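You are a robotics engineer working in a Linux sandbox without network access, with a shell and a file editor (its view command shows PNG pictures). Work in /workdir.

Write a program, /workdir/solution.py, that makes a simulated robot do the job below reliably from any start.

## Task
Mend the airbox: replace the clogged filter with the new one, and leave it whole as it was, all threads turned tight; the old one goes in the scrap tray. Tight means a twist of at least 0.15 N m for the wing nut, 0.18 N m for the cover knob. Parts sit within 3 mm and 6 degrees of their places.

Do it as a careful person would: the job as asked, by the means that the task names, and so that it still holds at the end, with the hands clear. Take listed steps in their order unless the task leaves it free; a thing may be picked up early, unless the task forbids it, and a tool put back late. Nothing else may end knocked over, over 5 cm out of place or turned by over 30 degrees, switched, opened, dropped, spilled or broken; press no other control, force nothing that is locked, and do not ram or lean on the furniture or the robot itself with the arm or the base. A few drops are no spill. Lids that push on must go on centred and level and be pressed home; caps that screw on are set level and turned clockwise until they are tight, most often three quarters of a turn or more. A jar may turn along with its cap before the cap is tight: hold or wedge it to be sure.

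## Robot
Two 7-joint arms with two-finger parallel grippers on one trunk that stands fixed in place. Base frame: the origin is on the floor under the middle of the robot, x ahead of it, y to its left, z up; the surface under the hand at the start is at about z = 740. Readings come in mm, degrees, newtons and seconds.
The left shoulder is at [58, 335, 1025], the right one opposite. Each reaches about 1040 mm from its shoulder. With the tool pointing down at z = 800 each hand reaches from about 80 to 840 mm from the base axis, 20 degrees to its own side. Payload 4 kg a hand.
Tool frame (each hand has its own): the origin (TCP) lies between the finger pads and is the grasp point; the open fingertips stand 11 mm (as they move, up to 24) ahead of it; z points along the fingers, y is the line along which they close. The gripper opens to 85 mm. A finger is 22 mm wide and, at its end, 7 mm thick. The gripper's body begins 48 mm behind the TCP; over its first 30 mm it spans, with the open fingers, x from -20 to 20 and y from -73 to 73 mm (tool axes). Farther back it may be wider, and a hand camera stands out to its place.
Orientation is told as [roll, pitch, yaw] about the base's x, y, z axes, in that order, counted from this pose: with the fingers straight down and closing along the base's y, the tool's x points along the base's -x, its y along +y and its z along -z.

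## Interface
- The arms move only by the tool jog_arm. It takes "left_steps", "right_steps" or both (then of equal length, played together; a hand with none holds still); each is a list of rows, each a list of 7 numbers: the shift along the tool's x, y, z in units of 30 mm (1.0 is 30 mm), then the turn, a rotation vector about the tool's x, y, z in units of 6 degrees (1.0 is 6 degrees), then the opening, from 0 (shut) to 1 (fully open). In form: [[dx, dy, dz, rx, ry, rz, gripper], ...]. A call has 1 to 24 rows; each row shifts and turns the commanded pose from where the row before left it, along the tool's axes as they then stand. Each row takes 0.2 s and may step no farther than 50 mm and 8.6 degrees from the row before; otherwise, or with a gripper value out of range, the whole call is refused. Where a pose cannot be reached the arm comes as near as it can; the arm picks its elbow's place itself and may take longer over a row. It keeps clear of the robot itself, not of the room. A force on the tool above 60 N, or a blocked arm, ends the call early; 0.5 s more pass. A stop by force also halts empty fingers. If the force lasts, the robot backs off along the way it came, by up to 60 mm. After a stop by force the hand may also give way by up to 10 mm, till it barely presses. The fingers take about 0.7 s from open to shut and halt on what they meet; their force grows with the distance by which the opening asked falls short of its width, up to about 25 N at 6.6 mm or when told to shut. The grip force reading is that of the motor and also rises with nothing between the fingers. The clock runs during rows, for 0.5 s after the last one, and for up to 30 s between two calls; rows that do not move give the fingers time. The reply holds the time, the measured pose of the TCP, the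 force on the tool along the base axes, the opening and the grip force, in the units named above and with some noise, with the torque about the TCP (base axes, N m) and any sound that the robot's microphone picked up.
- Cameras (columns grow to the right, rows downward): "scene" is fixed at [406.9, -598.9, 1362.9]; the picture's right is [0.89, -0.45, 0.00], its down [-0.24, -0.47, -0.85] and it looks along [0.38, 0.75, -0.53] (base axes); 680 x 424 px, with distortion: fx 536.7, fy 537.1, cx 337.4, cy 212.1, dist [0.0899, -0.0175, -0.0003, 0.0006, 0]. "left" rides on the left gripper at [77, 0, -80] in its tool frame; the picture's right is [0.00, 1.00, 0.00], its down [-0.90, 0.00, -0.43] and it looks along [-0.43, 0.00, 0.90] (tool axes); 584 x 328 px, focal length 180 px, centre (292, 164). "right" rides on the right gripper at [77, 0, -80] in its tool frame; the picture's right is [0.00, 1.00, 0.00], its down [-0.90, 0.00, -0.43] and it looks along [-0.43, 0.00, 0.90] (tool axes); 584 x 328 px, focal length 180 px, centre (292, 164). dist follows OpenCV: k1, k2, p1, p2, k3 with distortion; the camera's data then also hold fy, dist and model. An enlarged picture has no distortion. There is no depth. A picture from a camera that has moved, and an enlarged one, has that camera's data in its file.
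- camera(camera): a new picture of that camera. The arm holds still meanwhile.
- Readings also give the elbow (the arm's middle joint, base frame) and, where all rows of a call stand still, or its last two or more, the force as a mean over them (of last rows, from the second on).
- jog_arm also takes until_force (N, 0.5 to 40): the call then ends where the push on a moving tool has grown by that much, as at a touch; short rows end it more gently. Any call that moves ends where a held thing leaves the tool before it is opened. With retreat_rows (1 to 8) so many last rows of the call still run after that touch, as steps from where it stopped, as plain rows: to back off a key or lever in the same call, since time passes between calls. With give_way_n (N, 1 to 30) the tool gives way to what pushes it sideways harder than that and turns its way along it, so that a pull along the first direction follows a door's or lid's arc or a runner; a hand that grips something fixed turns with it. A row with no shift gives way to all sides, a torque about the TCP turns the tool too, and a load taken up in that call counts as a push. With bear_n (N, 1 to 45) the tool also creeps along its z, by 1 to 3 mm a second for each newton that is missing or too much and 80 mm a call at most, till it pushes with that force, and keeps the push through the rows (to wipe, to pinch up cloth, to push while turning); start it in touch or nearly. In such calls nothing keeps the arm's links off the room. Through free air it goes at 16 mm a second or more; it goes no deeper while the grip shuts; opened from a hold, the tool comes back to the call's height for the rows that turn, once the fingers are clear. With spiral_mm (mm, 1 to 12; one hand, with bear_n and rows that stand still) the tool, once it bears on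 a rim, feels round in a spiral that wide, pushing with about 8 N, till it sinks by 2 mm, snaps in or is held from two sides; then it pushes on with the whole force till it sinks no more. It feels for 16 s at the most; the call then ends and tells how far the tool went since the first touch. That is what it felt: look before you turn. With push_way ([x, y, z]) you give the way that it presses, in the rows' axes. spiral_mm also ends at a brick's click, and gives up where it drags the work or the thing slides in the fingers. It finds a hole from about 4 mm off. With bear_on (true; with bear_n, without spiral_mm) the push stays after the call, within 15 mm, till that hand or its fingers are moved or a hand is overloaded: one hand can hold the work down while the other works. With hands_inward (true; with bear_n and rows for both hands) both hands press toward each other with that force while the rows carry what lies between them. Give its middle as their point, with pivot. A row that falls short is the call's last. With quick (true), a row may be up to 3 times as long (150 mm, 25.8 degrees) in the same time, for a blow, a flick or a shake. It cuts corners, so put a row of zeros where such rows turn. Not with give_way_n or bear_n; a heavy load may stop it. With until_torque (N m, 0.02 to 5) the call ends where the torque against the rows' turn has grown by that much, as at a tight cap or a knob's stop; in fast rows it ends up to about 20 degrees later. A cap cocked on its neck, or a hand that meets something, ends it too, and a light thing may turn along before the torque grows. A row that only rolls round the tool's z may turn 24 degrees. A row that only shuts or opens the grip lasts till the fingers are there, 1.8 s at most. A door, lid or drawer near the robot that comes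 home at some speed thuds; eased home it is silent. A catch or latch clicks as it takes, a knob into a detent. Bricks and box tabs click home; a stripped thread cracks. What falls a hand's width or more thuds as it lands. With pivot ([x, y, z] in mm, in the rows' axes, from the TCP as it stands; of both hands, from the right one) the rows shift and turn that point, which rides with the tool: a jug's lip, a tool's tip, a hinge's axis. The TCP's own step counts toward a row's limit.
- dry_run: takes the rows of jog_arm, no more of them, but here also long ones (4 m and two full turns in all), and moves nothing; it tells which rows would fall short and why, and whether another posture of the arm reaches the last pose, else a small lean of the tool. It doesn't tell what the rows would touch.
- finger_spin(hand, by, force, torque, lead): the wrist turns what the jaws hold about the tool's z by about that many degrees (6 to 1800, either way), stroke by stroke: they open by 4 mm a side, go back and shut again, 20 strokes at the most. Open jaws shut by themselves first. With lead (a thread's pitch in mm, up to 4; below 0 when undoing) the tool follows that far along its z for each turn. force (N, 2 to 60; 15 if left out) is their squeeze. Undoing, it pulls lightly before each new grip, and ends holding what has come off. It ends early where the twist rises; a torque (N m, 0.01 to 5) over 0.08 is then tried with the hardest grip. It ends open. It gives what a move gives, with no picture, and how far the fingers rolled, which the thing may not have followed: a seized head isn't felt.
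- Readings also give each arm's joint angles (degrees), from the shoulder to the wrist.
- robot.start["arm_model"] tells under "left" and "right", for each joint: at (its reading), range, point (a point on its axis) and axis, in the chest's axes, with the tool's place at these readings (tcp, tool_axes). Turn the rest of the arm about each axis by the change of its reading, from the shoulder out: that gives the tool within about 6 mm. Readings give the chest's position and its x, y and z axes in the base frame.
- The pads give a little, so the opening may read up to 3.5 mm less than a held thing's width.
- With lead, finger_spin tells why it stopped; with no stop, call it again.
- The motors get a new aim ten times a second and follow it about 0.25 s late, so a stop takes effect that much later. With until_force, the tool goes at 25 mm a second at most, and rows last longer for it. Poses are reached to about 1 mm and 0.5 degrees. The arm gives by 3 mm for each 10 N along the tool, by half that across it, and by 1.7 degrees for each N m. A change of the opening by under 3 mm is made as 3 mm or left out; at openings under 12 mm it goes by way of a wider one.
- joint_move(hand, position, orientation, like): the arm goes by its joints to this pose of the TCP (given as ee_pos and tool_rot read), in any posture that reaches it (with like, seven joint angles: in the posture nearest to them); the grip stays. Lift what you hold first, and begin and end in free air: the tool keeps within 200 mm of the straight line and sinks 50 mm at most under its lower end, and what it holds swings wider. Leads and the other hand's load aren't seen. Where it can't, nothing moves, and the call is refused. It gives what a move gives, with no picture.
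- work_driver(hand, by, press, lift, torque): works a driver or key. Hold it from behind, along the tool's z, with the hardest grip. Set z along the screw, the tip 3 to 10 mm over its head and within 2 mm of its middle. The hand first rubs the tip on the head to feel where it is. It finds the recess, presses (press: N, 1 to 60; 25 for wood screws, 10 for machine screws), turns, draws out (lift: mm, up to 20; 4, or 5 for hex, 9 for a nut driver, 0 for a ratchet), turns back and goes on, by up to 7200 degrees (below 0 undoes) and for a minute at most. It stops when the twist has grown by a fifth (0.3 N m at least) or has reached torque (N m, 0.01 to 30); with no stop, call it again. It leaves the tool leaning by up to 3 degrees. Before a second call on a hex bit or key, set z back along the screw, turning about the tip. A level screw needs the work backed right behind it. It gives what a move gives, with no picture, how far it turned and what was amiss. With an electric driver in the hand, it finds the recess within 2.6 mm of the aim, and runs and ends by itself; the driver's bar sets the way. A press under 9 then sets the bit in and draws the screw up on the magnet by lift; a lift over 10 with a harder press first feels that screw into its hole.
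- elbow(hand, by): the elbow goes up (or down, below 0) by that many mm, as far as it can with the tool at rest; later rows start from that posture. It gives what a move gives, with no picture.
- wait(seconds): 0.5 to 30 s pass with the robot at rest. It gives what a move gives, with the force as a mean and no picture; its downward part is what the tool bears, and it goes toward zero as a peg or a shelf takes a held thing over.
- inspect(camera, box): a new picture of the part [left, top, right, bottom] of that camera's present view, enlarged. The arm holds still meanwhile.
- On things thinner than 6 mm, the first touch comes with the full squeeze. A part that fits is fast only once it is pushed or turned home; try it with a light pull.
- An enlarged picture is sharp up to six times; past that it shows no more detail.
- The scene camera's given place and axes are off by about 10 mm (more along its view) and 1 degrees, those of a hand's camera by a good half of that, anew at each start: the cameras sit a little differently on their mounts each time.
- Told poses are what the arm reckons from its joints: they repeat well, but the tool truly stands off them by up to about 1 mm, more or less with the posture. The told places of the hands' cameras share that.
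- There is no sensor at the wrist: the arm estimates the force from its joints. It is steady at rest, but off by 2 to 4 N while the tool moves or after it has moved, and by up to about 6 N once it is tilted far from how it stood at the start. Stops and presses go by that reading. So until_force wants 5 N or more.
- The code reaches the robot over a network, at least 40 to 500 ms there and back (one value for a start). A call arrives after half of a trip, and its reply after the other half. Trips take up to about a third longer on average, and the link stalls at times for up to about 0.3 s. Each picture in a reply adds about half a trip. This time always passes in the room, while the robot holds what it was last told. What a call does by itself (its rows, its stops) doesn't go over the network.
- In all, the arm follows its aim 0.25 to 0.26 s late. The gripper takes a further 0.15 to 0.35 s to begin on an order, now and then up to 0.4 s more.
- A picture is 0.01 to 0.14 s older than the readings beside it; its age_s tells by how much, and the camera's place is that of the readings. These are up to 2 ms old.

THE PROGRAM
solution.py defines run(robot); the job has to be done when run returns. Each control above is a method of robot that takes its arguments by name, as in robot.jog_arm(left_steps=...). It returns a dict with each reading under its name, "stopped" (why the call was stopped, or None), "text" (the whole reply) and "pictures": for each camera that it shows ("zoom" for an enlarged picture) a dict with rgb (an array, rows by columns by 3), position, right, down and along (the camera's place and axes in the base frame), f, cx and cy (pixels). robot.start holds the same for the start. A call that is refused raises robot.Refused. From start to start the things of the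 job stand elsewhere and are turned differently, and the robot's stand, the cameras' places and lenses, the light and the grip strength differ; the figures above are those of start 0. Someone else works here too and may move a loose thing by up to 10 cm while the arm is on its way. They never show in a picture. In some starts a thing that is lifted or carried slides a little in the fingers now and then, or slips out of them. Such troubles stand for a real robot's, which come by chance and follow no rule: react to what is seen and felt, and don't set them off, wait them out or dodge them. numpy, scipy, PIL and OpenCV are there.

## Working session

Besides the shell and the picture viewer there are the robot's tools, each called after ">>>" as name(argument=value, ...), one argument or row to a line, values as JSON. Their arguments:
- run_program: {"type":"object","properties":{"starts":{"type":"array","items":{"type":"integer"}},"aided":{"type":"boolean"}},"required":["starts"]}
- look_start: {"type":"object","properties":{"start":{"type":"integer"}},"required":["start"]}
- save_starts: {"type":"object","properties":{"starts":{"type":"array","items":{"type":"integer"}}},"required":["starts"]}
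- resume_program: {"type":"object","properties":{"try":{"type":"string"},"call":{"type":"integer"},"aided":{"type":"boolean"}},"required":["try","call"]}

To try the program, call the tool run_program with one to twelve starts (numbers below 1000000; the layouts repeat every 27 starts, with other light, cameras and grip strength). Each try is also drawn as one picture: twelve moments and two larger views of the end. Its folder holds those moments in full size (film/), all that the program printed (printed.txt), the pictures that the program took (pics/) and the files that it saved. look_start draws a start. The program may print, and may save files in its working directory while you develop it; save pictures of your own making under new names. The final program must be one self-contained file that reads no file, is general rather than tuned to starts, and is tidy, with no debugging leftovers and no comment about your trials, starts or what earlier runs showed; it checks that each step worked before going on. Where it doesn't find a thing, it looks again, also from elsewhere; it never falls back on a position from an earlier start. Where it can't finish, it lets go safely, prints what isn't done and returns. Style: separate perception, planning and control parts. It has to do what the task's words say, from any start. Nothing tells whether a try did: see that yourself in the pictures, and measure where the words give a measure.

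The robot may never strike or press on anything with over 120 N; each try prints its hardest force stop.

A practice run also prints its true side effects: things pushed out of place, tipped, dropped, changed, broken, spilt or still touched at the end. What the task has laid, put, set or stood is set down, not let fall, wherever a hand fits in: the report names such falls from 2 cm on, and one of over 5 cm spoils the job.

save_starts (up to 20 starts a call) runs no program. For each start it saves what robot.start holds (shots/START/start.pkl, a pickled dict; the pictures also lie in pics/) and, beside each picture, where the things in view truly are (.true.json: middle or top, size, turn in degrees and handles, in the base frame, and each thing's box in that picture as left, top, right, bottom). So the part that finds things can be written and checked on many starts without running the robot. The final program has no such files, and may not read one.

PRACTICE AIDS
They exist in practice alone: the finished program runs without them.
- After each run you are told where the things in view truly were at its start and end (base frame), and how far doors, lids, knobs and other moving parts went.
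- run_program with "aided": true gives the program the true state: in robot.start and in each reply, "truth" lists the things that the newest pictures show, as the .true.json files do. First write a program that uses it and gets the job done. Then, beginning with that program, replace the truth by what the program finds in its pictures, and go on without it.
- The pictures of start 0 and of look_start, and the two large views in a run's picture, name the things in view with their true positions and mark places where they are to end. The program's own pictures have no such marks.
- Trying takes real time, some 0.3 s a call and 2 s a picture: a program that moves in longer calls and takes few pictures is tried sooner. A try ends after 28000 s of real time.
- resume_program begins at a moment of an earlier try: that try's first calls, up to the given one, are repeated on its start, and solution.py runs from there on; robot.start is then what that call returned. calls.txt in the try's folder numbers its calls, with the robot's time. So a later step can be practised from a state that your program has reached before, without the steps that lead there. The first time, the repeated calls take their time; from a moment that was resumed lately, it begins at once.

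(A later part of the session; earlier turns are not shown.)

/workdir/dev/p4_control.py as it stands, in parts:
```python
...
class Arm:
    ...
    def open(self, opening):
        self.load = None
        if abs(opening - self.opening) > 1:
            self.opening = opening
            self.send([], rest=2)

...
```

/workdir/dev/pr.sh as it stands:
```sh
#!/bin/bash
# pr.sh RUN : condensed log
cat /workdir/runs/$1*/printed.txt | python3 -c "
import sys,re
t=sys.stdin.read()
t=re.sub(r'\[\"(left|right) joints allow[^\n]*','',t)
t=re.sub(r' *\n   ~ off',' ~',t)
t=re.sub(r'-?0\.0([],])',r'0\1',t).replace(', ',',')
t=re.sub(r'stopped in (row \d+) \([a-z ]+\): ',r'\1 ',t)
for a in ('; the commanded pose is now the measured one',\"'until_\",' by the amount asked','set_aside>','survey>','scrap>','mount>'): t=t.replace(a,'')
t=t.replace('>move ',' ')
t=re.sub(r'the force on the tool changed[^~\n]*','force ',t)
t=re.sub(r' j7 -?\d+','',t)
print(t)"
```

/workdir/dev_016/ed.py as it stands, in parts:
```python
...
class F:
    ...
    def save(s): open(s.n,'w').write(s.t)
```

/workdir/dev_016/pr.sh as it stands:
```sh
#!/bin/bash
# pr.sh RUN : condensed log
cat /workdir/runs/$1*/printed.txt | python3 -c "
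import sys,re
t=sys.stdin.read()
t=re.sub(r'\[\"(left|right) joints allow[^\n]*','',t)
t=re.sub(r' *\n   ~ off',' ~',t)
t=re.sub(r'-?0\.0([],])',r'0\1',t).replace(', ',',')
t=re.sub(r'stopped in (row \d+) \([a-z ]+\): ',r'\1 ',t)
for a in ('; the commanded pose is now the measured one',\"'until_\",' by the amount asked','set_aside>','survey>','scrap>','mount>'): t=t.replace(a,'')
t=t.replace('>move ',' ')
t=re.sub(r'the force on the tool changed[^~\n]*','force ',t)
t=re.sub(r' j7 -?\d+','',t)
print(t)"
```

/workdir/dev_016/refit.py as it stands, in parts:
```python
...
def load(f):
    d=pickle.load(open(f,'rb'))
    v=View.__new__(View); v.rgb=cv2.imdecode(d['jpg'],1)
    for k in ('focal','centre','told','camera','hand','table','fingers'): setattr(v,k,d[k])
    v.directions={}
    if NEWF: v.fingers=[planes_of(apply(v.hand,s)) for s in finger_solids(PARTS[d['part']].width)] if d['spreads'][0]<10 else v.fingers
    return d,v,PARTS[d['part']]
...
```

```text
#495 t1096 l mount>screw_down>regrip>shut_on n2 d[-0.0, 0.0, -0.0] r-0 g0  -> [650.3, 100.0, 894.0] [0.0, 0.1, -80.9] F[-0.4, -3.1, 5.8] Mz0.33 w33.2 j7 -94  
   ~ off [0.3, -0.3, -0.0] [-0.0, 0.1, 0.1] 
#496 t1097 l mount>screw_down>tighten n23 d[-0.0, 0.0, -0.0] r-40 g0 {'until_torque': 0.35} -> [650.2, 100.0, 894.0] [0.1, 0.1, -85.0] F[1.1, 0.3, 3.5] Mz-0.10 w33.2 j7 -90 STOP stopped in row 3 (left hand): the torque grew by the amount asked; the commanded pose is now the measured one 
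   ~ off [0.0, 0.0, 0.0] [0.0, 0.0, 0.0] h 127.8
#497 t1099 l mount>screw_down>tighten n4 d[-0.0, 0.0, -0.0] r-3 g0  -> [650.2, 100.0, 893.9] [0.0, 0.1, -86.6] F[1.0, -1.4, 4.6] Mz0.68 w33.2 j7 -88  
   ~ off [0.0, 0.0, -0.1] [-0.1, -0.0, 0.9] h 127.7
#498 t1100 l mount>screw_down>tighten>open n2 d[-0.0, 0.0, -0.0] r-0 g52  -> [650.2, 100.0, 894.0] [0.0, 0.1, -87.2] F[1.2, -0.8, 3.0] Mz0.28 w52.0 j7 -88  
   ~ off [0.0, 0.0, 0.0] [-0.1, -0.0, 0.3] 
#499 t1102 l mount>screw_down>tighten n3 d[-0.0, 0.0, -0.0] r-0 g52  -> [650.2, 100.0, 893.9] [0.0, 0.1, -87.2] F[1.2, -0.9, 2.9] Mz0.28 w52.0 j7 -88  
   ~ off [0.0, 0.0, -0.1] [-0.1, -0.0, 0.3] 
#500 t1103 l mount>shift>move n2 d[-0.1, 0.1, 30.0] r-0 g52  -> [649.8, 100.9, 924.2] [0.0, 0.1, -87.2] F[-1.5, 0.3, -0.6] Mz0.07 w52.0 j7 -89  
   ~ off [-0.4, 0.9, 0.2] [-0.1, -0.0, 0.3] 
#501 t1104 l mount>find_on_stud>hand_over>travel><genexpr>>move n1 d[-0.4, -0.3, 5.2] r0 g52  -> [649.6, 100.5, 929.4] [0.0, 0.1, -87.2] F[-0.3, 0.2, -0.9] Mz0.06 w52.0 j7 -90  
   ~ off [-0.3, 0.1, 0.2] [-0.0, 0.1, 0.3] 
   LOC #502 mount>find_on_stud>look cover knob ok shares [0.81, 0.8, 0.8] col 1.0 pose [650.02, 99.76, 867.75, 0.0, 0.0, 153.97] TRUE [650.0, 100.0] 868.0 154.0 0
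done: fit the cover knob
#503 t1106 l park>move n1 d[-0.0, 0.0, 11.0] r0 g52  -> [649.7, 100.9, 940.5] [0.0, 0.1, -87.2] F[-1.6, -0.1, -0.4] Mz0.16 w52.0 j7 -90  
   ~ off [-0.2, 0.5, 0.3] [-0.0, 0.1, 0.3] 
#504 t1109 l park>travel><genexpr>>move n11 d[-372.8, -189.0, 90.0] r34 g52  -> [348.3, 398.7, 1030.3] [-0.3, -0.1, -53.2] F[-1.0, 0.2, 1.7] Mz0.10 w52.0 j7 -75  
   ~ off [-1.8, -1.9, 0.1] [-0.3, -0.1, 0.1] 
real seconds 1054

start 12: the program ran to its end; ended at 1094 s after 472 calls; force stops 0; side effects: none; picture: runs/017_start12/film.png
truly, at the start (base frame, mm): new filter middle [579.0, -227.0, 765.0], turned 12.0 degrees; airbox cover middle [600.0, -50.0, 819.0], turned -90.0 degrees; cover knob middle [600.0, -50.0, 878.0], turned -90.0 degrees; scrap tray top [683.0, 160.0, 744.0], turned -98.0 degrees; scrap tray middle [683.0, 160.0, 755.0], turned -98.0 degrees
truly, at the end (base frame, mm): new filter middle [599.0, -50.0, 795.0], turned 90.0 degrees; airbox cover middle [600.0, -49.0, 819.0], turned -90.0 degrees; cover knob middle [600.0, -50.0, 878.0], turned -106.0 degrees; clogged filter middle [690.0, 165.0, 769.0], turned 83.0 degrees; scrap tray top [683.0, 160.0, 744.0], turned -98.0 degrees
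[599.1, -49.6, 894.3] [-0.4, -0.1, -31.3] F[0.0, -0.3, 1.7] Mz0.05 w33.3 j7 89  
   ~ off [-0.0, 0.2, 0.3] [-0.4, -0.1, 0.1] 
#462 t1079 r mount>screw_down>tighten n23 d[-0.0, 0.0, -0.0] r-40 g0 {'until_torque': 0.35} -> [599.1, -49.6, 894.1] [-0.2, -0.1, -40.9] F[-0.4, 1.0, -0.1] Mz-0.24 w33.3 j7 80 STOP stopped in row 7 (right hand): the torque grew by the amount asked; the commanded pose is now the measured one 
   ~ off [0.0, 0.0, 0.0] [0.0, 0.0, 0.0] h 128.1
#463 t1080 r mount>screw_down>tighten n4 d[-0.0, 0.0, -0.0] r-2 g0  -> [599.1, -49.6, 894.0] [-0.2, -0.2, -42.2] F[-0.3, -0.5, -0.4] Mz0.38 w33.3 j7 78  
   ~ off [0.0, 0.0, -0.1] [-0.0, -0.1, 1.2] h 128.0
#464 t1082 r mount>screw_down>tighten n4 d[-0.0, 0.0, -0.0] r-3 g0  -> [599.1, -49.6, 893.9] [-0.1, -0.2, -44.9] F[-0.9, 2.9, 1.0] Mz0.10 w33.3 j7 76  
   ~ off [0.0, 0.0, -0.2] [0.1, -0.1, 1.0] h 127.9
#465 t1083 r mount>screw_down>tighten n4 d[-0.0, 0.0, -0.0] r-2 g0  -> [599.1, -49.6, 893.8] [-0.1, -0.3, -47.3] F[1.9, 0.6, 1.5] Mz0.45 w33.6 j7 73  
   ~ off [0.0, 0.0, -0.3] [0.1, -0.2, 1.1] h 127.8
#466 t1085 r mount>screw_down>tighten>open n2 d[-0.0, 0.0, -0.0] r-0 g52  -> [599.2, -49.6, 894.1] [-0.1, -0.2, -47.9] F[-0.2, 0.0, -0.7] Mz-0.02 w52.0 j7 73  
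   ~ off [0.1, 0.0, 0.0] [0.1, -0.1, 0.5] 
#467 t1086 r mount>screw_down>tighten n3 d[-0.0, 0.0, -0.0] r-0 g52  -> [599.2, -49.6, 894.0] [-0.1, -0.2, -47.9] F[-0.1, 0.0, -0.7] Mz-0.03 w52.0 j7 73  
   ~ off [0.1, 0.0, -0.1] [0.1, -0.1, 0.5] 
#468 t1088 r mount>shift>move n2 d[0.1, -0.1, 30.0] r0 g52  -> [599.2, -49.1, 924.0] [-0.1, -0.2, -47.9] F[-1.4, 0.1, 0.2] Mz-0.10 w52.0 j7 74  
   ~ off [0.1, 0.5, -0.1] [0.1, -0.1, 0.5] 
#469 t1088 r mount>find_on_stud>hand_over>travel><genexpr>>move n1 d[0.2, -0.2, 4.9] r-0 g52  -> [599.0, -49.4, 929.1] [-0.1, -0.2, -47.9] F[0.1, 1.0, -0.1] Mz-0.08 w52.0 j7 75  
   ~ off [-0.1, 0.5, 0.1] [-0.1, -0.2, 0.5] 
   LOC #470 mount>find_on_stud>look cover knob ok shares [0.93, 0.93, 0.93] col 1.0 pose [599.9, -50.39, 867.53, -0.0, -0.0, -105.53] TRUE [600.0, -50.0] 868.0 -106.0 0
done: fit the cover knob
#471 t1090 r park>move n1 d[-0.0, 0.0, 11.0] r-0 g52  -> [599.4, -50.2, 939.7] [-0.1, -0.2, -47.9] F[-1.6, 0.2, 1.4] Mz-0.03 w52.0 j7 75  
   ~ off [0.3, -0.3, -0.3] [-0.1, -0.2, 0.5] 
#472 t1094 r park>travel><genexpr>>move n11 d[218.2, -360.0, 90.0] r-40 g52  -> [352.9, -401.3, 1030.3] [-0.1, -0.1, -87.9] F[-0.4, 0.5, -0.7] Mz0.02 w52.0 j7 53  
   ~ off [3.4, -1.7, 0.3] [-0.1, -0.1, 0.8] 
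real seconds 1080
```

```bash
cd /workdir; for s in 1 2 3 4 5 6 7 8 9 10 11 12; do echo "== $s: $(grep -v '^#\|^   \|^done' runs/017_start$s/printed.txt | cut -c1-90 | tr '\n' '|')"; done; dev/pr.sh 017_start7/ | grep -n -B7 -A3 'left the fingers' | cut -c1-260; ls runs/017_start2 | grep -v loc; ls runs/017_start2/film
```

```text
== 1: stopping: the airbox could not be measured|not done: find the airbox, the new filter and the tray; take off the cover knob; take off |real seconds 46|
== 2: stopping: the cover does not come to rest where it should|while letting go: the cover does not come to rest where it should|not done: take off the cover; take off the wing nut; take off the sealing plate; put the c|real seconds 269|
== 3: real seconds 1094|
== 4: the clogged filter left the fingers; looking for it again|real seconds 1002|
== 5: real seconds 1010|
== 6: stopping: the cover does not come to rest where it should|while letting go: the cover does not come to rest where it should|not done: take off the cover; take off the wing nut; take off the sealing plate; put the c|real seconds 265|
== 7: the fingers missed the clogged filter; looking for it again|the clogged filter is not where it was; looking around|the fingers came down on the clogged filter; looking for it again|stopping: the clogged filter is not to be seen on the stud|not done: put the clogged filter in the tray; fit the new filter; fit the sealing plate; f|real seconds 532|
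== 8: real seconds 1071|
== 9: the new filter left the fingers; looking for it again|the new filter is not where it was; looking around|the new filter is not where it was; looking around|the fingers missed the new filter; looking for it again|the new filter is not where it was; looking around|the fingers missed the new filter; looking for it again|the new filter is not where it was; looking around|the fingers missed the new filter; looking for it again|the new filter is not where it was; looking around|stopping: the fingers missed the new filter|not done: fit the new filter; fit the sealing plate; fit the wing nut; fit the cover; fit |real seconds 624|
== 10: the clogged filter left the fingers; looking for it again|the clogged filter is not where it was; looking around|the clogged filter is not where it was; looking around|the fingers came down on the clogged filter; looking for it again|stopping: the clogged filter is not to be seen on the stud|not done: put the clogged filter in the tray; fit the new filter; fit the sealing plate; f|real seconds 478|
== 11: the cover left the fingers; looking for it again|the cover is not where it was; looking around|the clogged filter left the fingers; looking for it again|the scrap tray is not where it was; looking around|the sealing plate left the fingers; looking for it again|the sealing plate is not where it was; looking around|real seconds 1054|
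== 12: the sealing plate left the fingers; looking for it again|the clogged filter left the fingers; looking for it again|real seconds 1080|
calls.txt
film
film.png
pics
printed.txt
solution.py
00_0s.png
01_11s.png
02_35s.png
03_51s.png
04_69s.png
05_84s.png
06_103s.png
07_118s.png
08_139s.png
09_158s.png
10_188s.png
11_199s.pngcat: '/workdir/runs/017_start7/*/printed.txt': No such file or directory
```

View /workdir/runs/017_start2/film.png

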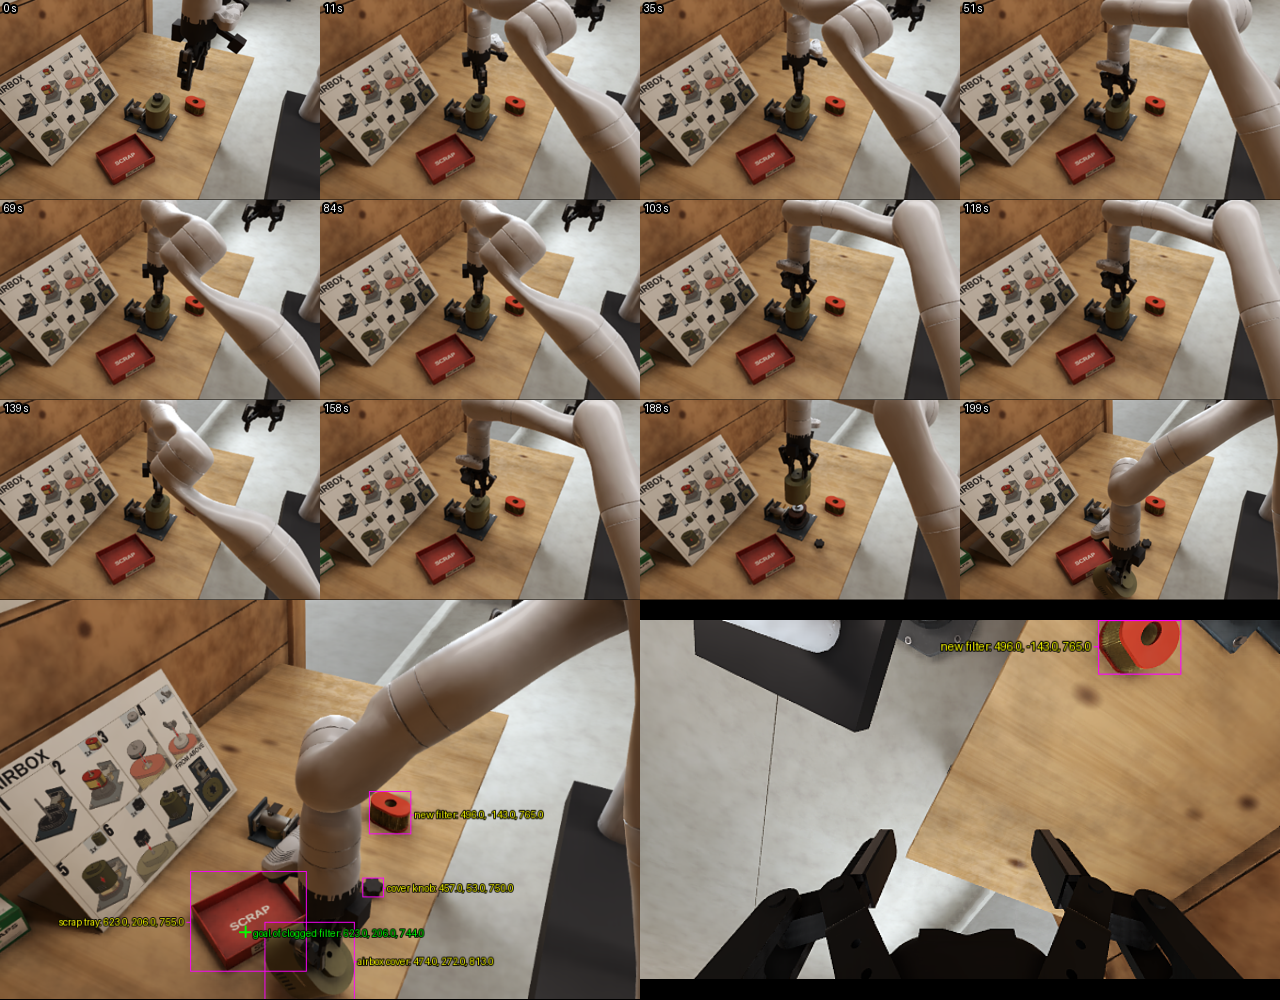

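```bash
cd /workdir && sed -i 's#/workdir/runs/$1\*/printed.txt#/workdir/runs/$1/log.txt /workdir/runs/$1/printed.txt 2>/dev/null#' dev/pr.sh && sed -i "s/'set_aside>',/'><genexpr>','set_aside>',/" dev/pr.sh && for s in 4 9 10 11 12; do echo "=== $s"; dev/pr.sh 017_start$s | grep -B1 'left the fingers' | grep -v '^--'| cut -c1-250; done; echo; dev/pr.sh 017_start7 | grep -B9 -A14 'fingers missed' | cut -c1-220; python3 -c "
from PIL import Image
a=Image.open('runs/017_start6/film.png'); a.crop((0,400,1280,1000)).save('/tmp/a.png')"
```

```text
=== 4
#206 t401 l take_off>shift n24 d[0,0,118.0] r0 g0 {force': 15} -> [599.8,99.5,855.3] [-0.2,0,90.2] F[0.3,-2.0,0.1] Mz-0.10 w43.7 STOP row 5 the held thing left the tool ~ [-0.3,0.3,0] [-0.2,0,0.1] h 50.6
the clogged filter left the fingers; looking for it again
=== 9
#240 t472 r lower_onto_stud>travel>follow n22 d[-207.6,-144.8,119.0] r83 g0  -> [600.1,-224.4,838.9] [0.1,0,-116.0] F[0.2,-0.3,0.1] Mz0.14 w15.5 STOP row 12 the held thing left the tool ~ [0,0,0] [0,0,0] h 33.0
the new filter left the fingers; looking for it again
=== 10
#204 t416 r put_down>travel>follow n18 d[-182.9,-171.4,-103.7] r-27 g0  -> [511.6,98.7,843.4] [0.2,-0.2,-108.0] F[0.7,0.8,0.6] Mz0.05 w37.2 STOP row 14 the held thing left the tool ~ [0,0,0] [0,0,0] h 36.6
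the clogged filter left the fingers; looking for it again
=== 11
#103 t227 l put_down>travel>follow n21 d[-180.4,149.6,-110.3] r46 g0  -> [526.4,-114.9,884.7] [-0.2,0.1,136.4] F[2.3,-1.2,1.0] Mz0.08 w27.6 STOP row 21 the held thing left the tool ~ [0,0,0] [0,0,0] h 37.1
the cover left the fingers; looking for it again
#218 t475 l put_down>travel>follow n4 d[-37.7,-17.4,4.0] r29 g0  -> [641.9,352.5,847.3] [0,-0.1,-94.6] F[-0.2,-2.2,1.2] Mz0.15 w42.8 ~ [-1.5,0.2,-0.5] [0,0,0.4] h 41.5
the clogged filter left the fingers; looking for it again
#279 t570 l lower_onto_stud>travel>follow n19 d[-159.2,236.1,118.8] r-20 g0  -> [543.0,284.6,804.6] [-0.2,0,179.4] F[-0.7,-1.2,2.9] Mz0.09 w16.4 STOP row 5 the held thing left the tool ~ [0,0,0] [0,0,0] h 39.3
the sealing plate left the fingers; looking for it again
=== 12
#188 t418 r put_down>travel>follow n18 d[6.6,-179.5,-109.8] r15 g0  -> [479.5,94.9,802.2] [0.2,-0.1,-134.2] F[1.2,0.7,0.5] Mz-0.01 w4.5 STOP row 18 the held thing left the tool ~ [0,0,0] [0,0,0] h 37.2
the sealing plate left the fingers; looking for it again
#203 t445 r put_down>travel>follow n12 d[62.8,-128.8,-109.6] r-55 g0  -> [450.3,-53.6,842.9] [0,0.1,-144.5] F[1.0,-0.6,0.2] Mz0.01 w14.1 STOP row 12 the held thing left the tool ~ [0,0,0] [0,0,0] h 37.6
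the clogged filter left the fingers; looking for it again

#215 t475 l find_on_table>travel n23 d[-283.4,-36.8,-120] r172 g85  -> [729.6,199.8,910.5] [-0.3,0.1,-125.6] F[-2.2,0.2,-0.6] Mz-0.01 w85.0 ~ [-0.2,0,0.3] [-0.3,0.1,-0.2] 
   LOC #216 find_on_table>look scrap tray ok shares [0.8,0.8,0.8] col 0.66 pose [731.08,204.71,737.0,0,0,54.32] TRUE [729.0,200] 740.0 -126.0 0
#217 t478 l pick_up>find_on_table>travel n9 d[333.0,0.3,-60] r-20 g85  -> [495.0,-38.9,850.3] [-0.1,0.6,-146.0] F[1.2,2.0,0] Mz-0.03 w85.0 ~ [-0.3,0.3,0.1] [-0.1,0.6,-0.2] 
   LOC #218 pick_up>find_on_table>look clogged filter ok shares [1.0,1.0,1.0] col 1.0 pose [501.31,-36.21,746.36,0,0,-145.24] TRUE [497.0,-39.0] 740.0 -146.0 0
#219 t480 l pick_up>grasp>travel n1 d[-6.4,0.4,0] r1 g85  -> [500.9,-35.5,849.7] [0,0.4,-145.5] F[0.9,-1.3,0.2] Mz-0.06 w85.0 ~ [0.1,0.5,-0.5] [0,0.4,-0.3] 
#220 t481 l pick_up>grasp n1 d[0,0,-32.0] r-0 g85  -> [500.6,-35.6,818.0] [0,0.4,-145.5] F[1.0,-1.0,0.9] Mz-0.04 w85.0 ~ [-0.2,0.4,-0.2] [0,0.4,-0.3] 
#221 t482 l pick_up>grasp n3 d[0,0,-13.0] r-0 g85 {force': 12} -> [500.7,-35.1,805.5] [-0.1,0.4,-145.5] F[-0.6,-0.8,-1.1] Mz0.16 w85.0 ~ [-0.1,0.9,0.3] [-0.1,0.4,-0.3] 
#222 t483 l pick_up>grasp>settle n2 d[0.2,0.5,-0.2] r0 g85  -> [500.4,-36.0,804.9] [0,0.4,-145.5] F[-0.7,-1.1,-1.4] Mz0.12 w85.0 ~ [-0.4,0.2,-0.2] [0,0.4,-0.3] 
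#223 t486 l pick_up>grasp>shut_on n2 d[0,0,0] r-0 g0  -> [500.6,-35.6,804.6] [-0.1,0.2,-145.5] F[-0.8,-2.6,1.8] Mz0.07 w0.0 ~ [-0.2,0.6,-0.5] [-0.1,0.2,-0.3] 
the fingers missed the clogged filter; looking for it again
#224 t487 l back_off>open n2 d[0,0,0] r-0 g66  -> [500.9,-36.0,804.5] [-0.1,0.3,-145.6] F[-1.1,-1.8,0.2] Mz-0.09 w66.3 ~ [0.1,0.2,-0.6] [-0.1,0.3,-0.4] 
#225 t488 l back_off>shift n1 d[0,0,20] r0 g66  -> [500.9,-35.7,824.5] [0,0.3,-145.6] F[-0.3,-0.6,-0.1] Mz-0.01 w66.3 ~ [0.1,0.5,-0.6] [0,0.3,-0.4] 
#226 t490 l pick_up>open n2 d[0,0,0] r-0 g85  -> [501.2,-35.8,824.7] [0,0.3,-145.6] F[-0.4,-0.8,-0.1] Mz-0.02 w85.0 ~ [0.4,0.4,-0.4] [0,0.3,-0.4] 
#227 t491 l pick_up>find_on_table>travel n1 d[-0.1,-0.2,25.1] r-0 g85  -> [500.8,-36.0,850.2] [0,0.3,-145.6] F[0.1,-0.4,-1.3] Mz-0.05 w85.0 ~ [0,0,0] [0,0.3,-0.4] 
   LOC #228 pick_up>find_on_table>look clogged filter NONE shares [0.09,0.08,0.08] col 1.0 pose [487.18,-33.52,740.21,0,0,-170.11] TRUE [484.0,52.0] 740.0 -160.0 0
the clogged filter is not where it was; looking around
   LOC #230 pick_up>find_on_table>search>scan>look clogged filter ok shares [0.84,0.79,0.72] col 1.0 pose [650.4,-42.48,737.28,0,0,90.18] TRUE [484.0,52.0] 740.0 -160.0 0
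#231 t496 l pick_up>find_on_table>travel n1 d[0,0,14.0] r-0 g85  -> [501.3,-35.5,863.7] [0,0.3,-145.6] F[1.2,1.1,-1.1] Mz-0.11 w85.0 ~ [0.5,0.4,-0.5] [0,0.3,-0.4] 
#232 t500 l pick_up>find_on_table>travel n17 d[-113.2,-44.5,0] r-125 g85  -> [649.8,-42.5,864.2] [0,0,89.8] F[-1.1,-0.3,0] Mz-0.19 w85.0 ~ [-0.1,-0.4,0] [0,0,-0.4] 
#233 t501 l pick_up>find_on_table>travel n1 d[0,0,-14.0] r-0 g85  -> [650.2,-42.2,851.0] [-0.1,0,90] F[1.6,-2.7,0.3] Mz-0.13 w85.0 ~ [0.3,-0.1,0.8] [-0.1,0,-0.2] 
   LOC #234 pick_up>find_on_table>look clogged filter ok shares [0.78,0.78,0.57] col 1.0 pose [650.39,-54.62,734.25,0,0,90.08] TRUE [484.0,52.0] 740.0 -160.0 0
#235 t502 l pick_up>grasp>travel n1 d[0,0,14.0] r0 g85  -> [649.7,-41.9,863.7] [0,0,89.9] F[0.2,0,-2.4] Mz-0.07 w85.0 ~ [-0.2,0.2,-0.5] [0,0,-0.3] 
#236 t503 l pick_up>grasp>travel n1 d[-12.1,0,0] r-0 g85  -> [650.1,-54.6,863.4] [-0.5,0,89.9] F[0.3,0.6,0.1] Mz-0.05 w85.0 ~ [0.2,-0.3,-0.8] [0.1,-0.4,-0.2] 
#237 t504 l pick_up>grasp>travel n1 d[0.1,0.2,-14.0] r0 g85  -> [649.8,-54.3,850.4] [-0.2,0.1,89.9] F[0.3,-0.3,1.0] Mz-0.08 w85.0 ~ [-0.1,0,0.2] [0,0,-0.2] 
```

View /tmp/a.png

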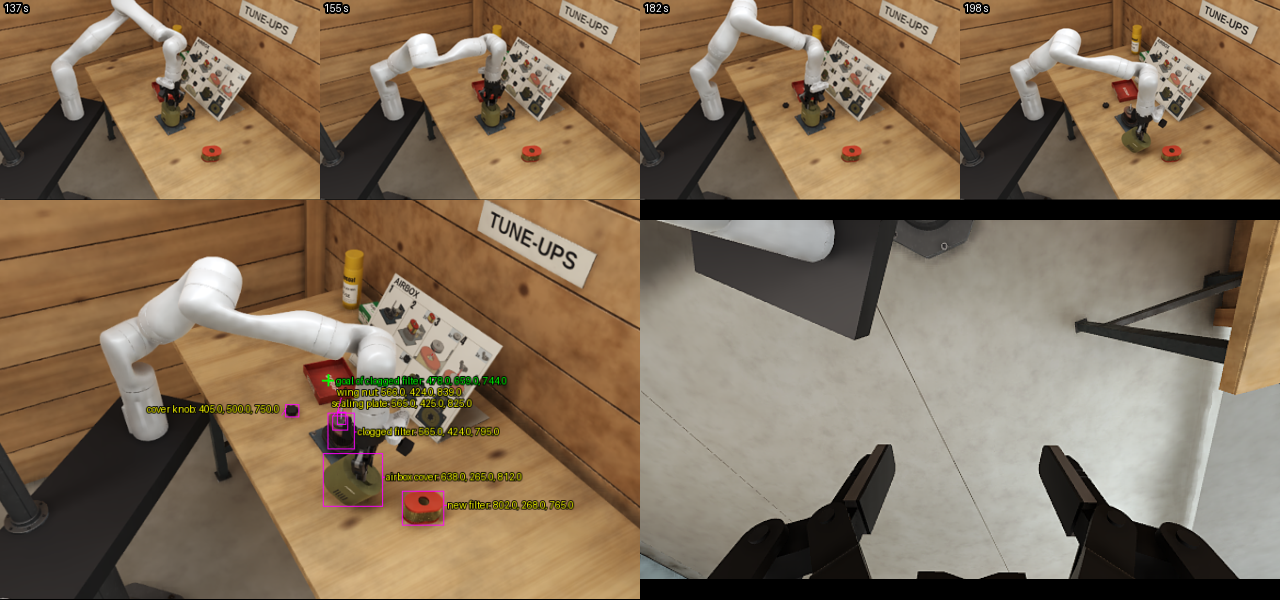

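```bash
cd /workdir && dev/pr.sh 017_start1 | grep LOC | cut -c1-200 | head -20; cat dev/vw.py; python3 -c "
import json; d=json.load(open('shots/1/pics/000_left.true.json')); print(d['things'][:3])"; python3 -c "import mujoco" ; cat dev/t3.py | head -50
```

```text
   LOC #4 scan>look new filter ok shares [0.99,0.99,0.99] col 1.0 pose [621.78,-231.26,740.89,0,0,-17.44] TRUE [616.0,-230] 740.0 -17.0 0
   LOC #5 scan>look scrap tray ok shares [0.92,0.92,0.92] col 1.0 pose [639.27,251.17,743.63,0,0,-53.84] TRUE [635.0,250] 740.0 -54.0 0
   LOC #7 scan>look cover NONE shares [0.51,0.49,0.48] col 0.46 pose [590.66,-44.02,775.38,0,0,6.02] TRUE [650,0] 770.0 -90.0 0
   LOC #8 scan>look cover ok shares [0.63,0.6,0.53] col 0.29 pose [663.17,-12.73,762.34,0,0,15.67] TRUE [650,0] 770.0 -90.0 0
   LOC #14 measure_airbox cover NONE shares [0.36,0.35,0.35] col 0.58 pose [665.82,-2.42,771.81,0,0,-150.15] TRUE [650,0] 770.0 -90.0 0
   LOC #18 measure_airbox cover NONE shares [0.34,0.33,0.29] col 0.44 pose [645.61,-13.81,766.74,0,0,-157.96] TRUE [650,0] 770.0 -90.0 0
   LOC #22 measure_airbox cover NONE shares [0.42,0.38,0.36] col 0.46 pose [659.97,-11.38,753.76,0,0,-156.17] TRUE [650,0] 770.0 -90.0 0
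   LOC #26 measure_airbox cover NONE shares [0.48,0.47,0.43] col 0.52 pose [664.46,-6.92,759.44,0,0,-151.67] TRUE [650,0] 770.0 -90.0 0
   LOC #30 measure_airbox cover NONE shares [0.36,0.34,0.33] col 0.43 pose [650.32,8.12,776.67,0,0,-161.85] TRUE [650,0] 770.0 -90.0 0
   LOC #34 measure_airbox cover NONE shares [0.36,0.32,0.31] col 0.5 pose [669.81,-4.4,773.73,0,0,-163.41] TRUE [650,0] 770.0 -90.0 0
"""vw.py out.png run:n ... : saved looks side by side, plain and with the fitted edges."""
from refit import *
from PIL import Image
ims=[]
for a in sys.argv[2:]:
    r,n=a.split(':'); k=n.endswith('k'); f=glob.glob('/workdir/runs/%s/loc%04d%s.pkl'%(r,int(n.rstrip('k')),'k'*k))[0]
    d,v,p=load(f); g=200/max(np.percentile(v.rgb,90),60)
    s=match_edges(v,p,d['pose'],d['others'],2) if d['pose'] is not None else None
    im=draw(v,[s],g); h,w=im.shape[:2]; c=int(np.clip(v.project(apply(d['guess'],[0,0,p.height*.7]))[0],h/2,w-h/2))
    sq=lambda i: cv2.resize(i[:,c-h//2:c+h//2],(400,400),interpolation=cv2.INTER_AREA)
    ims.append(np.vstack([sq(draw(v,[],g)),sq(im)]))
Image.fromarray(np.hstack(ims)).save(sys.argv[1])
[{'name': 'new filter', 'centre': [616.0, -230.0, 765.0], 'size': [88.0, 54.0, 50.0], 'yaw': -17.0, 'tilt': 0, 'foot_top_z': [740.0, 790.0], 'box': [109, 179, 147, 217]}, {'name': 'airbox cover', 'centre': [650.0, 0.0, 819.0], 'size': [112.0, 78.0, 98.0], 'yaw': -90.0, 'tilt': 0, 'foot_top_z': [770.0, 868.0], 'box': [179, 197, 239, 246]}, {'name': 'cover knob', 'centre': [650.0, 0.0, 878.0], 'size': [36.0, 33.0, 20.0], 'yaw': -90.0, 'tilt': 0, 'foot_top_z': [868.0, 888.0]}]
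from lib import *
S=[int(a) for a in sys.argv[1:]] or sorted(int(s) for s in os.listdir('../shots'))
ims=[]
for s in S:
    d=pickle.load(open(f'../shots/{s}/start.pkl','rb')); T=truth(s)
    for o in (s%27,s%27+27):
        for k,v in truth(o).items(): T.setdefault(k,v)
    views=[View(d['pictures'][c],inverse(hand_of(d,c))@camera_pose(d['pictures'][c]),np.eye(4),table_tint(d['pictures'][c]['rgb']),85) for c in ('left','right')]
    t=time.time(); out=''; found={}
    for part,n,z in ((COVER,'airbox cover',770),(NEW_FILTER,'new filter',740),(TRAY,'scrap tray',740)):
        out+=' | '+n[:5]
        for v in views:
            c=best_apart(candidates(v,part,xy_of(v.hand),600,z),3,15)
            ref=T[n]['centre'][:2] if n in T else None
            out+=' ['+' '.join('%.2f:%s'%(m,'%d'%length(xy_of(p)-ref) if ref else '%d,%d'%tuple(xy_of(p))) for m,p in c)+']'
            if c and c[0][0]>found.get(part,(0,))[0]: found[part]=c[0]
    print(s,out,round(time.time()-t,1))
    pickle.dump({k.name:v[1] for k,v in found.items()},open(f'/tmp/found{s}.pkl','wb'))
```

```bash
cd /workdir/dev && python3 vw.py /tmp/a.png 017_start1:7 017_start1:8 017_start1:14 && ls ../runs/017_start1/pics | head -12 && python3 -c "
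from PIL import Image; import glob
a=Image.open('/tmp/a.png'); fs=sorted(glob.glob('../runs/017_start1/pics/*left.png')+glob.glob('../runs/017_start1/pics/*right.png'))[:2]
o=Image.new('RGB',(1200,1128)); o.paste(a,(0,0))
for i,f in enumerate(fs): o.paste(Image.open(f),(600*i,800))
o.save('/tmp/a.png'); print(fs)"
```

```text
000_left.json
000_left.png
000_right.json
000_right.png
000_scene.json
000_scene.png
001_left.json
001_left.png
002_right.json
002_right.png
003_left.json
003_left.png
['../runs/017_start1/pics/000_left.png', '../runs/017_start1/pics/000_right.png']
```

View /tmp/a.png

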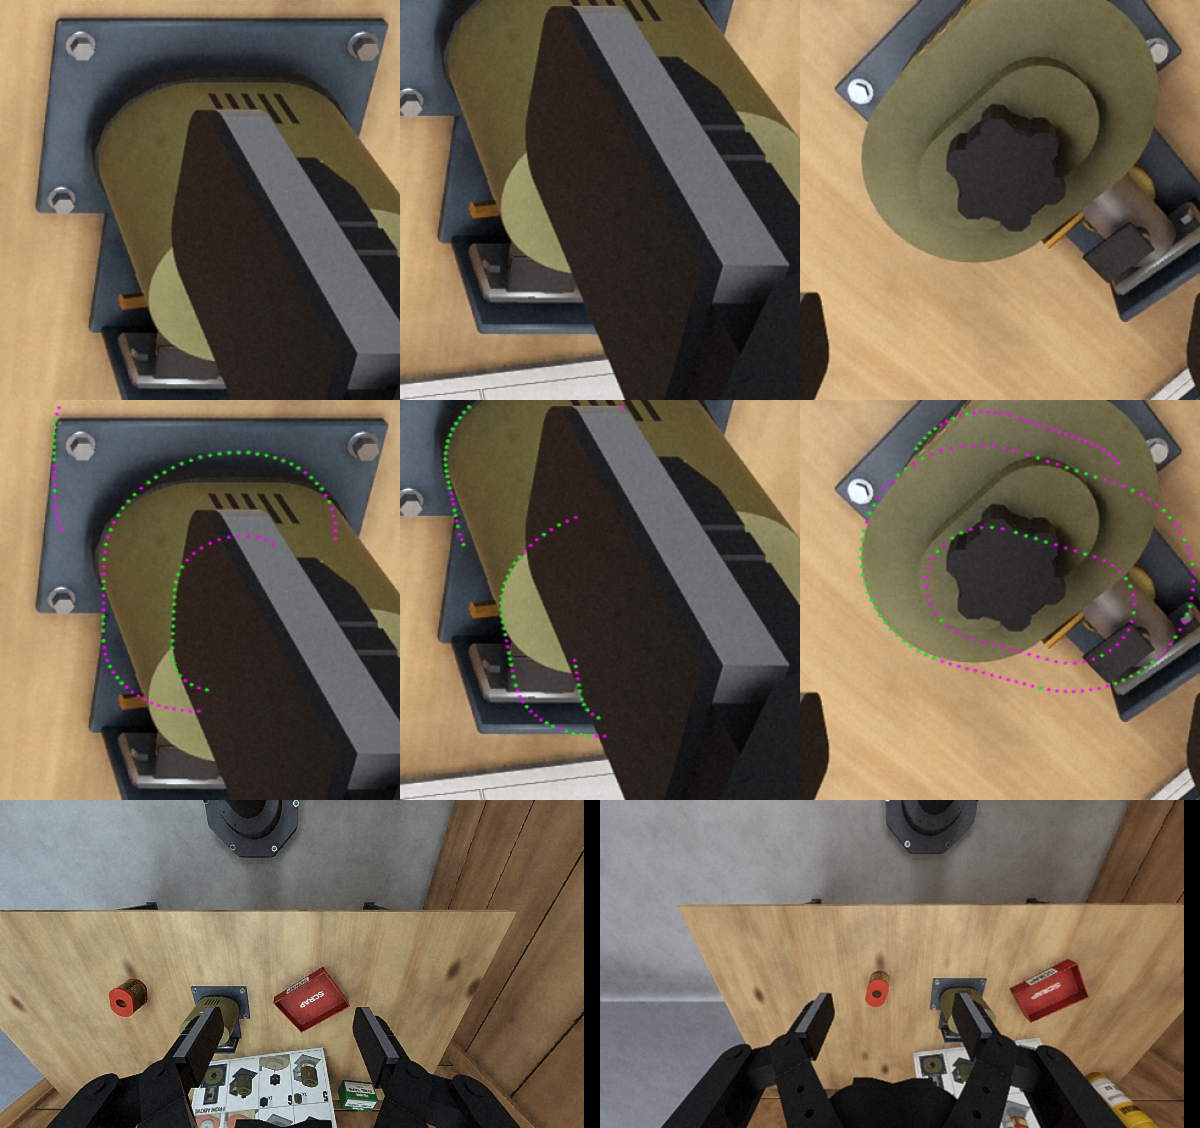

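```bash
cd /workdir && python3 - <<'EOF'
import json,glob
from PIL import Image
for f in sorted(glob.glob('runs/017_start1/pics/*.json'))[3:12]:
    d=json.load(open(f)); print(f[-18:],Image.open(f[:-5]+'.png').size,{k:d[k] for k in d if k in('f','cx','cy','box','along')})
EOF
grep -h inspect runs/017_start1/calls.txt | head -6; grep -rh -i "dry_run" runs/*/calls.txt | head -3; grep -rh -A3 -i "dry" runs/*/printed.txt | head -20 | cut -c1-600; du -sh runs; df -h /workdir | tail -1
```

```text
pics/001_left.json (584, 328) {'along': [0.4298, -0.0012, -0.903], 'f': 180.3, 'cx': 292.0, 'cy': 164.0}
ics/002_right.json (584, 328) {'along': [0.43, -0.0008, -0.9028], 'f': 180.3, 'cx': 292.0, 'cy': 164.0}
pics/003_left.json (584, 328) {'along': [0.4301, -0.0009, -0.9028], 'f': 180.3, 'cx': 292.0, 'cy': 164.0}
pics/004_zoom.json (584, 328) {'along': [0.4302, -0.0009, -0.9028], 'f': 1075.1, 'cx': 1290.9, 'cy': -53.7}
pics/005_zoom.json (584, 328) {'along': [0.4301, -0.0009, -0.9028], 'f': 641.9, 'cx': 224.3, 'cy': 25.1}
ics/006_right.json (584, 328) {'along': [0.43, -0.0008, -0.9028], 'f': 180.3, 'cx': 292.0, 'cy': 164.0}
pics/007_zoom.json (584, 328) {'along': [0.43, -0.0008, -0.9028], 'f': 909.7, 'cx': -41.0, 'cy': -55.5}
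pics/008_zoom.json (584, 328) {'along': [0.43, -0.0008, -0.9028], 'f': 965.8, 'cx': -96.4, 'cy': -149.4}
ics/015_right.json (584, 328) {'along': [0.325, -0.2875, -0.901], 'f': 180.3, 'cx': 292.0, 'cy': 164.0}
4 2.6 s inspect
5 3.4 s inspect
7 4.7 s inspect
8 5.3 s inspect
14 13.6 s inspect
18 18.7 s inspect
597M	runs
/dev/vda        252G  2.1G   80G   3% /
```

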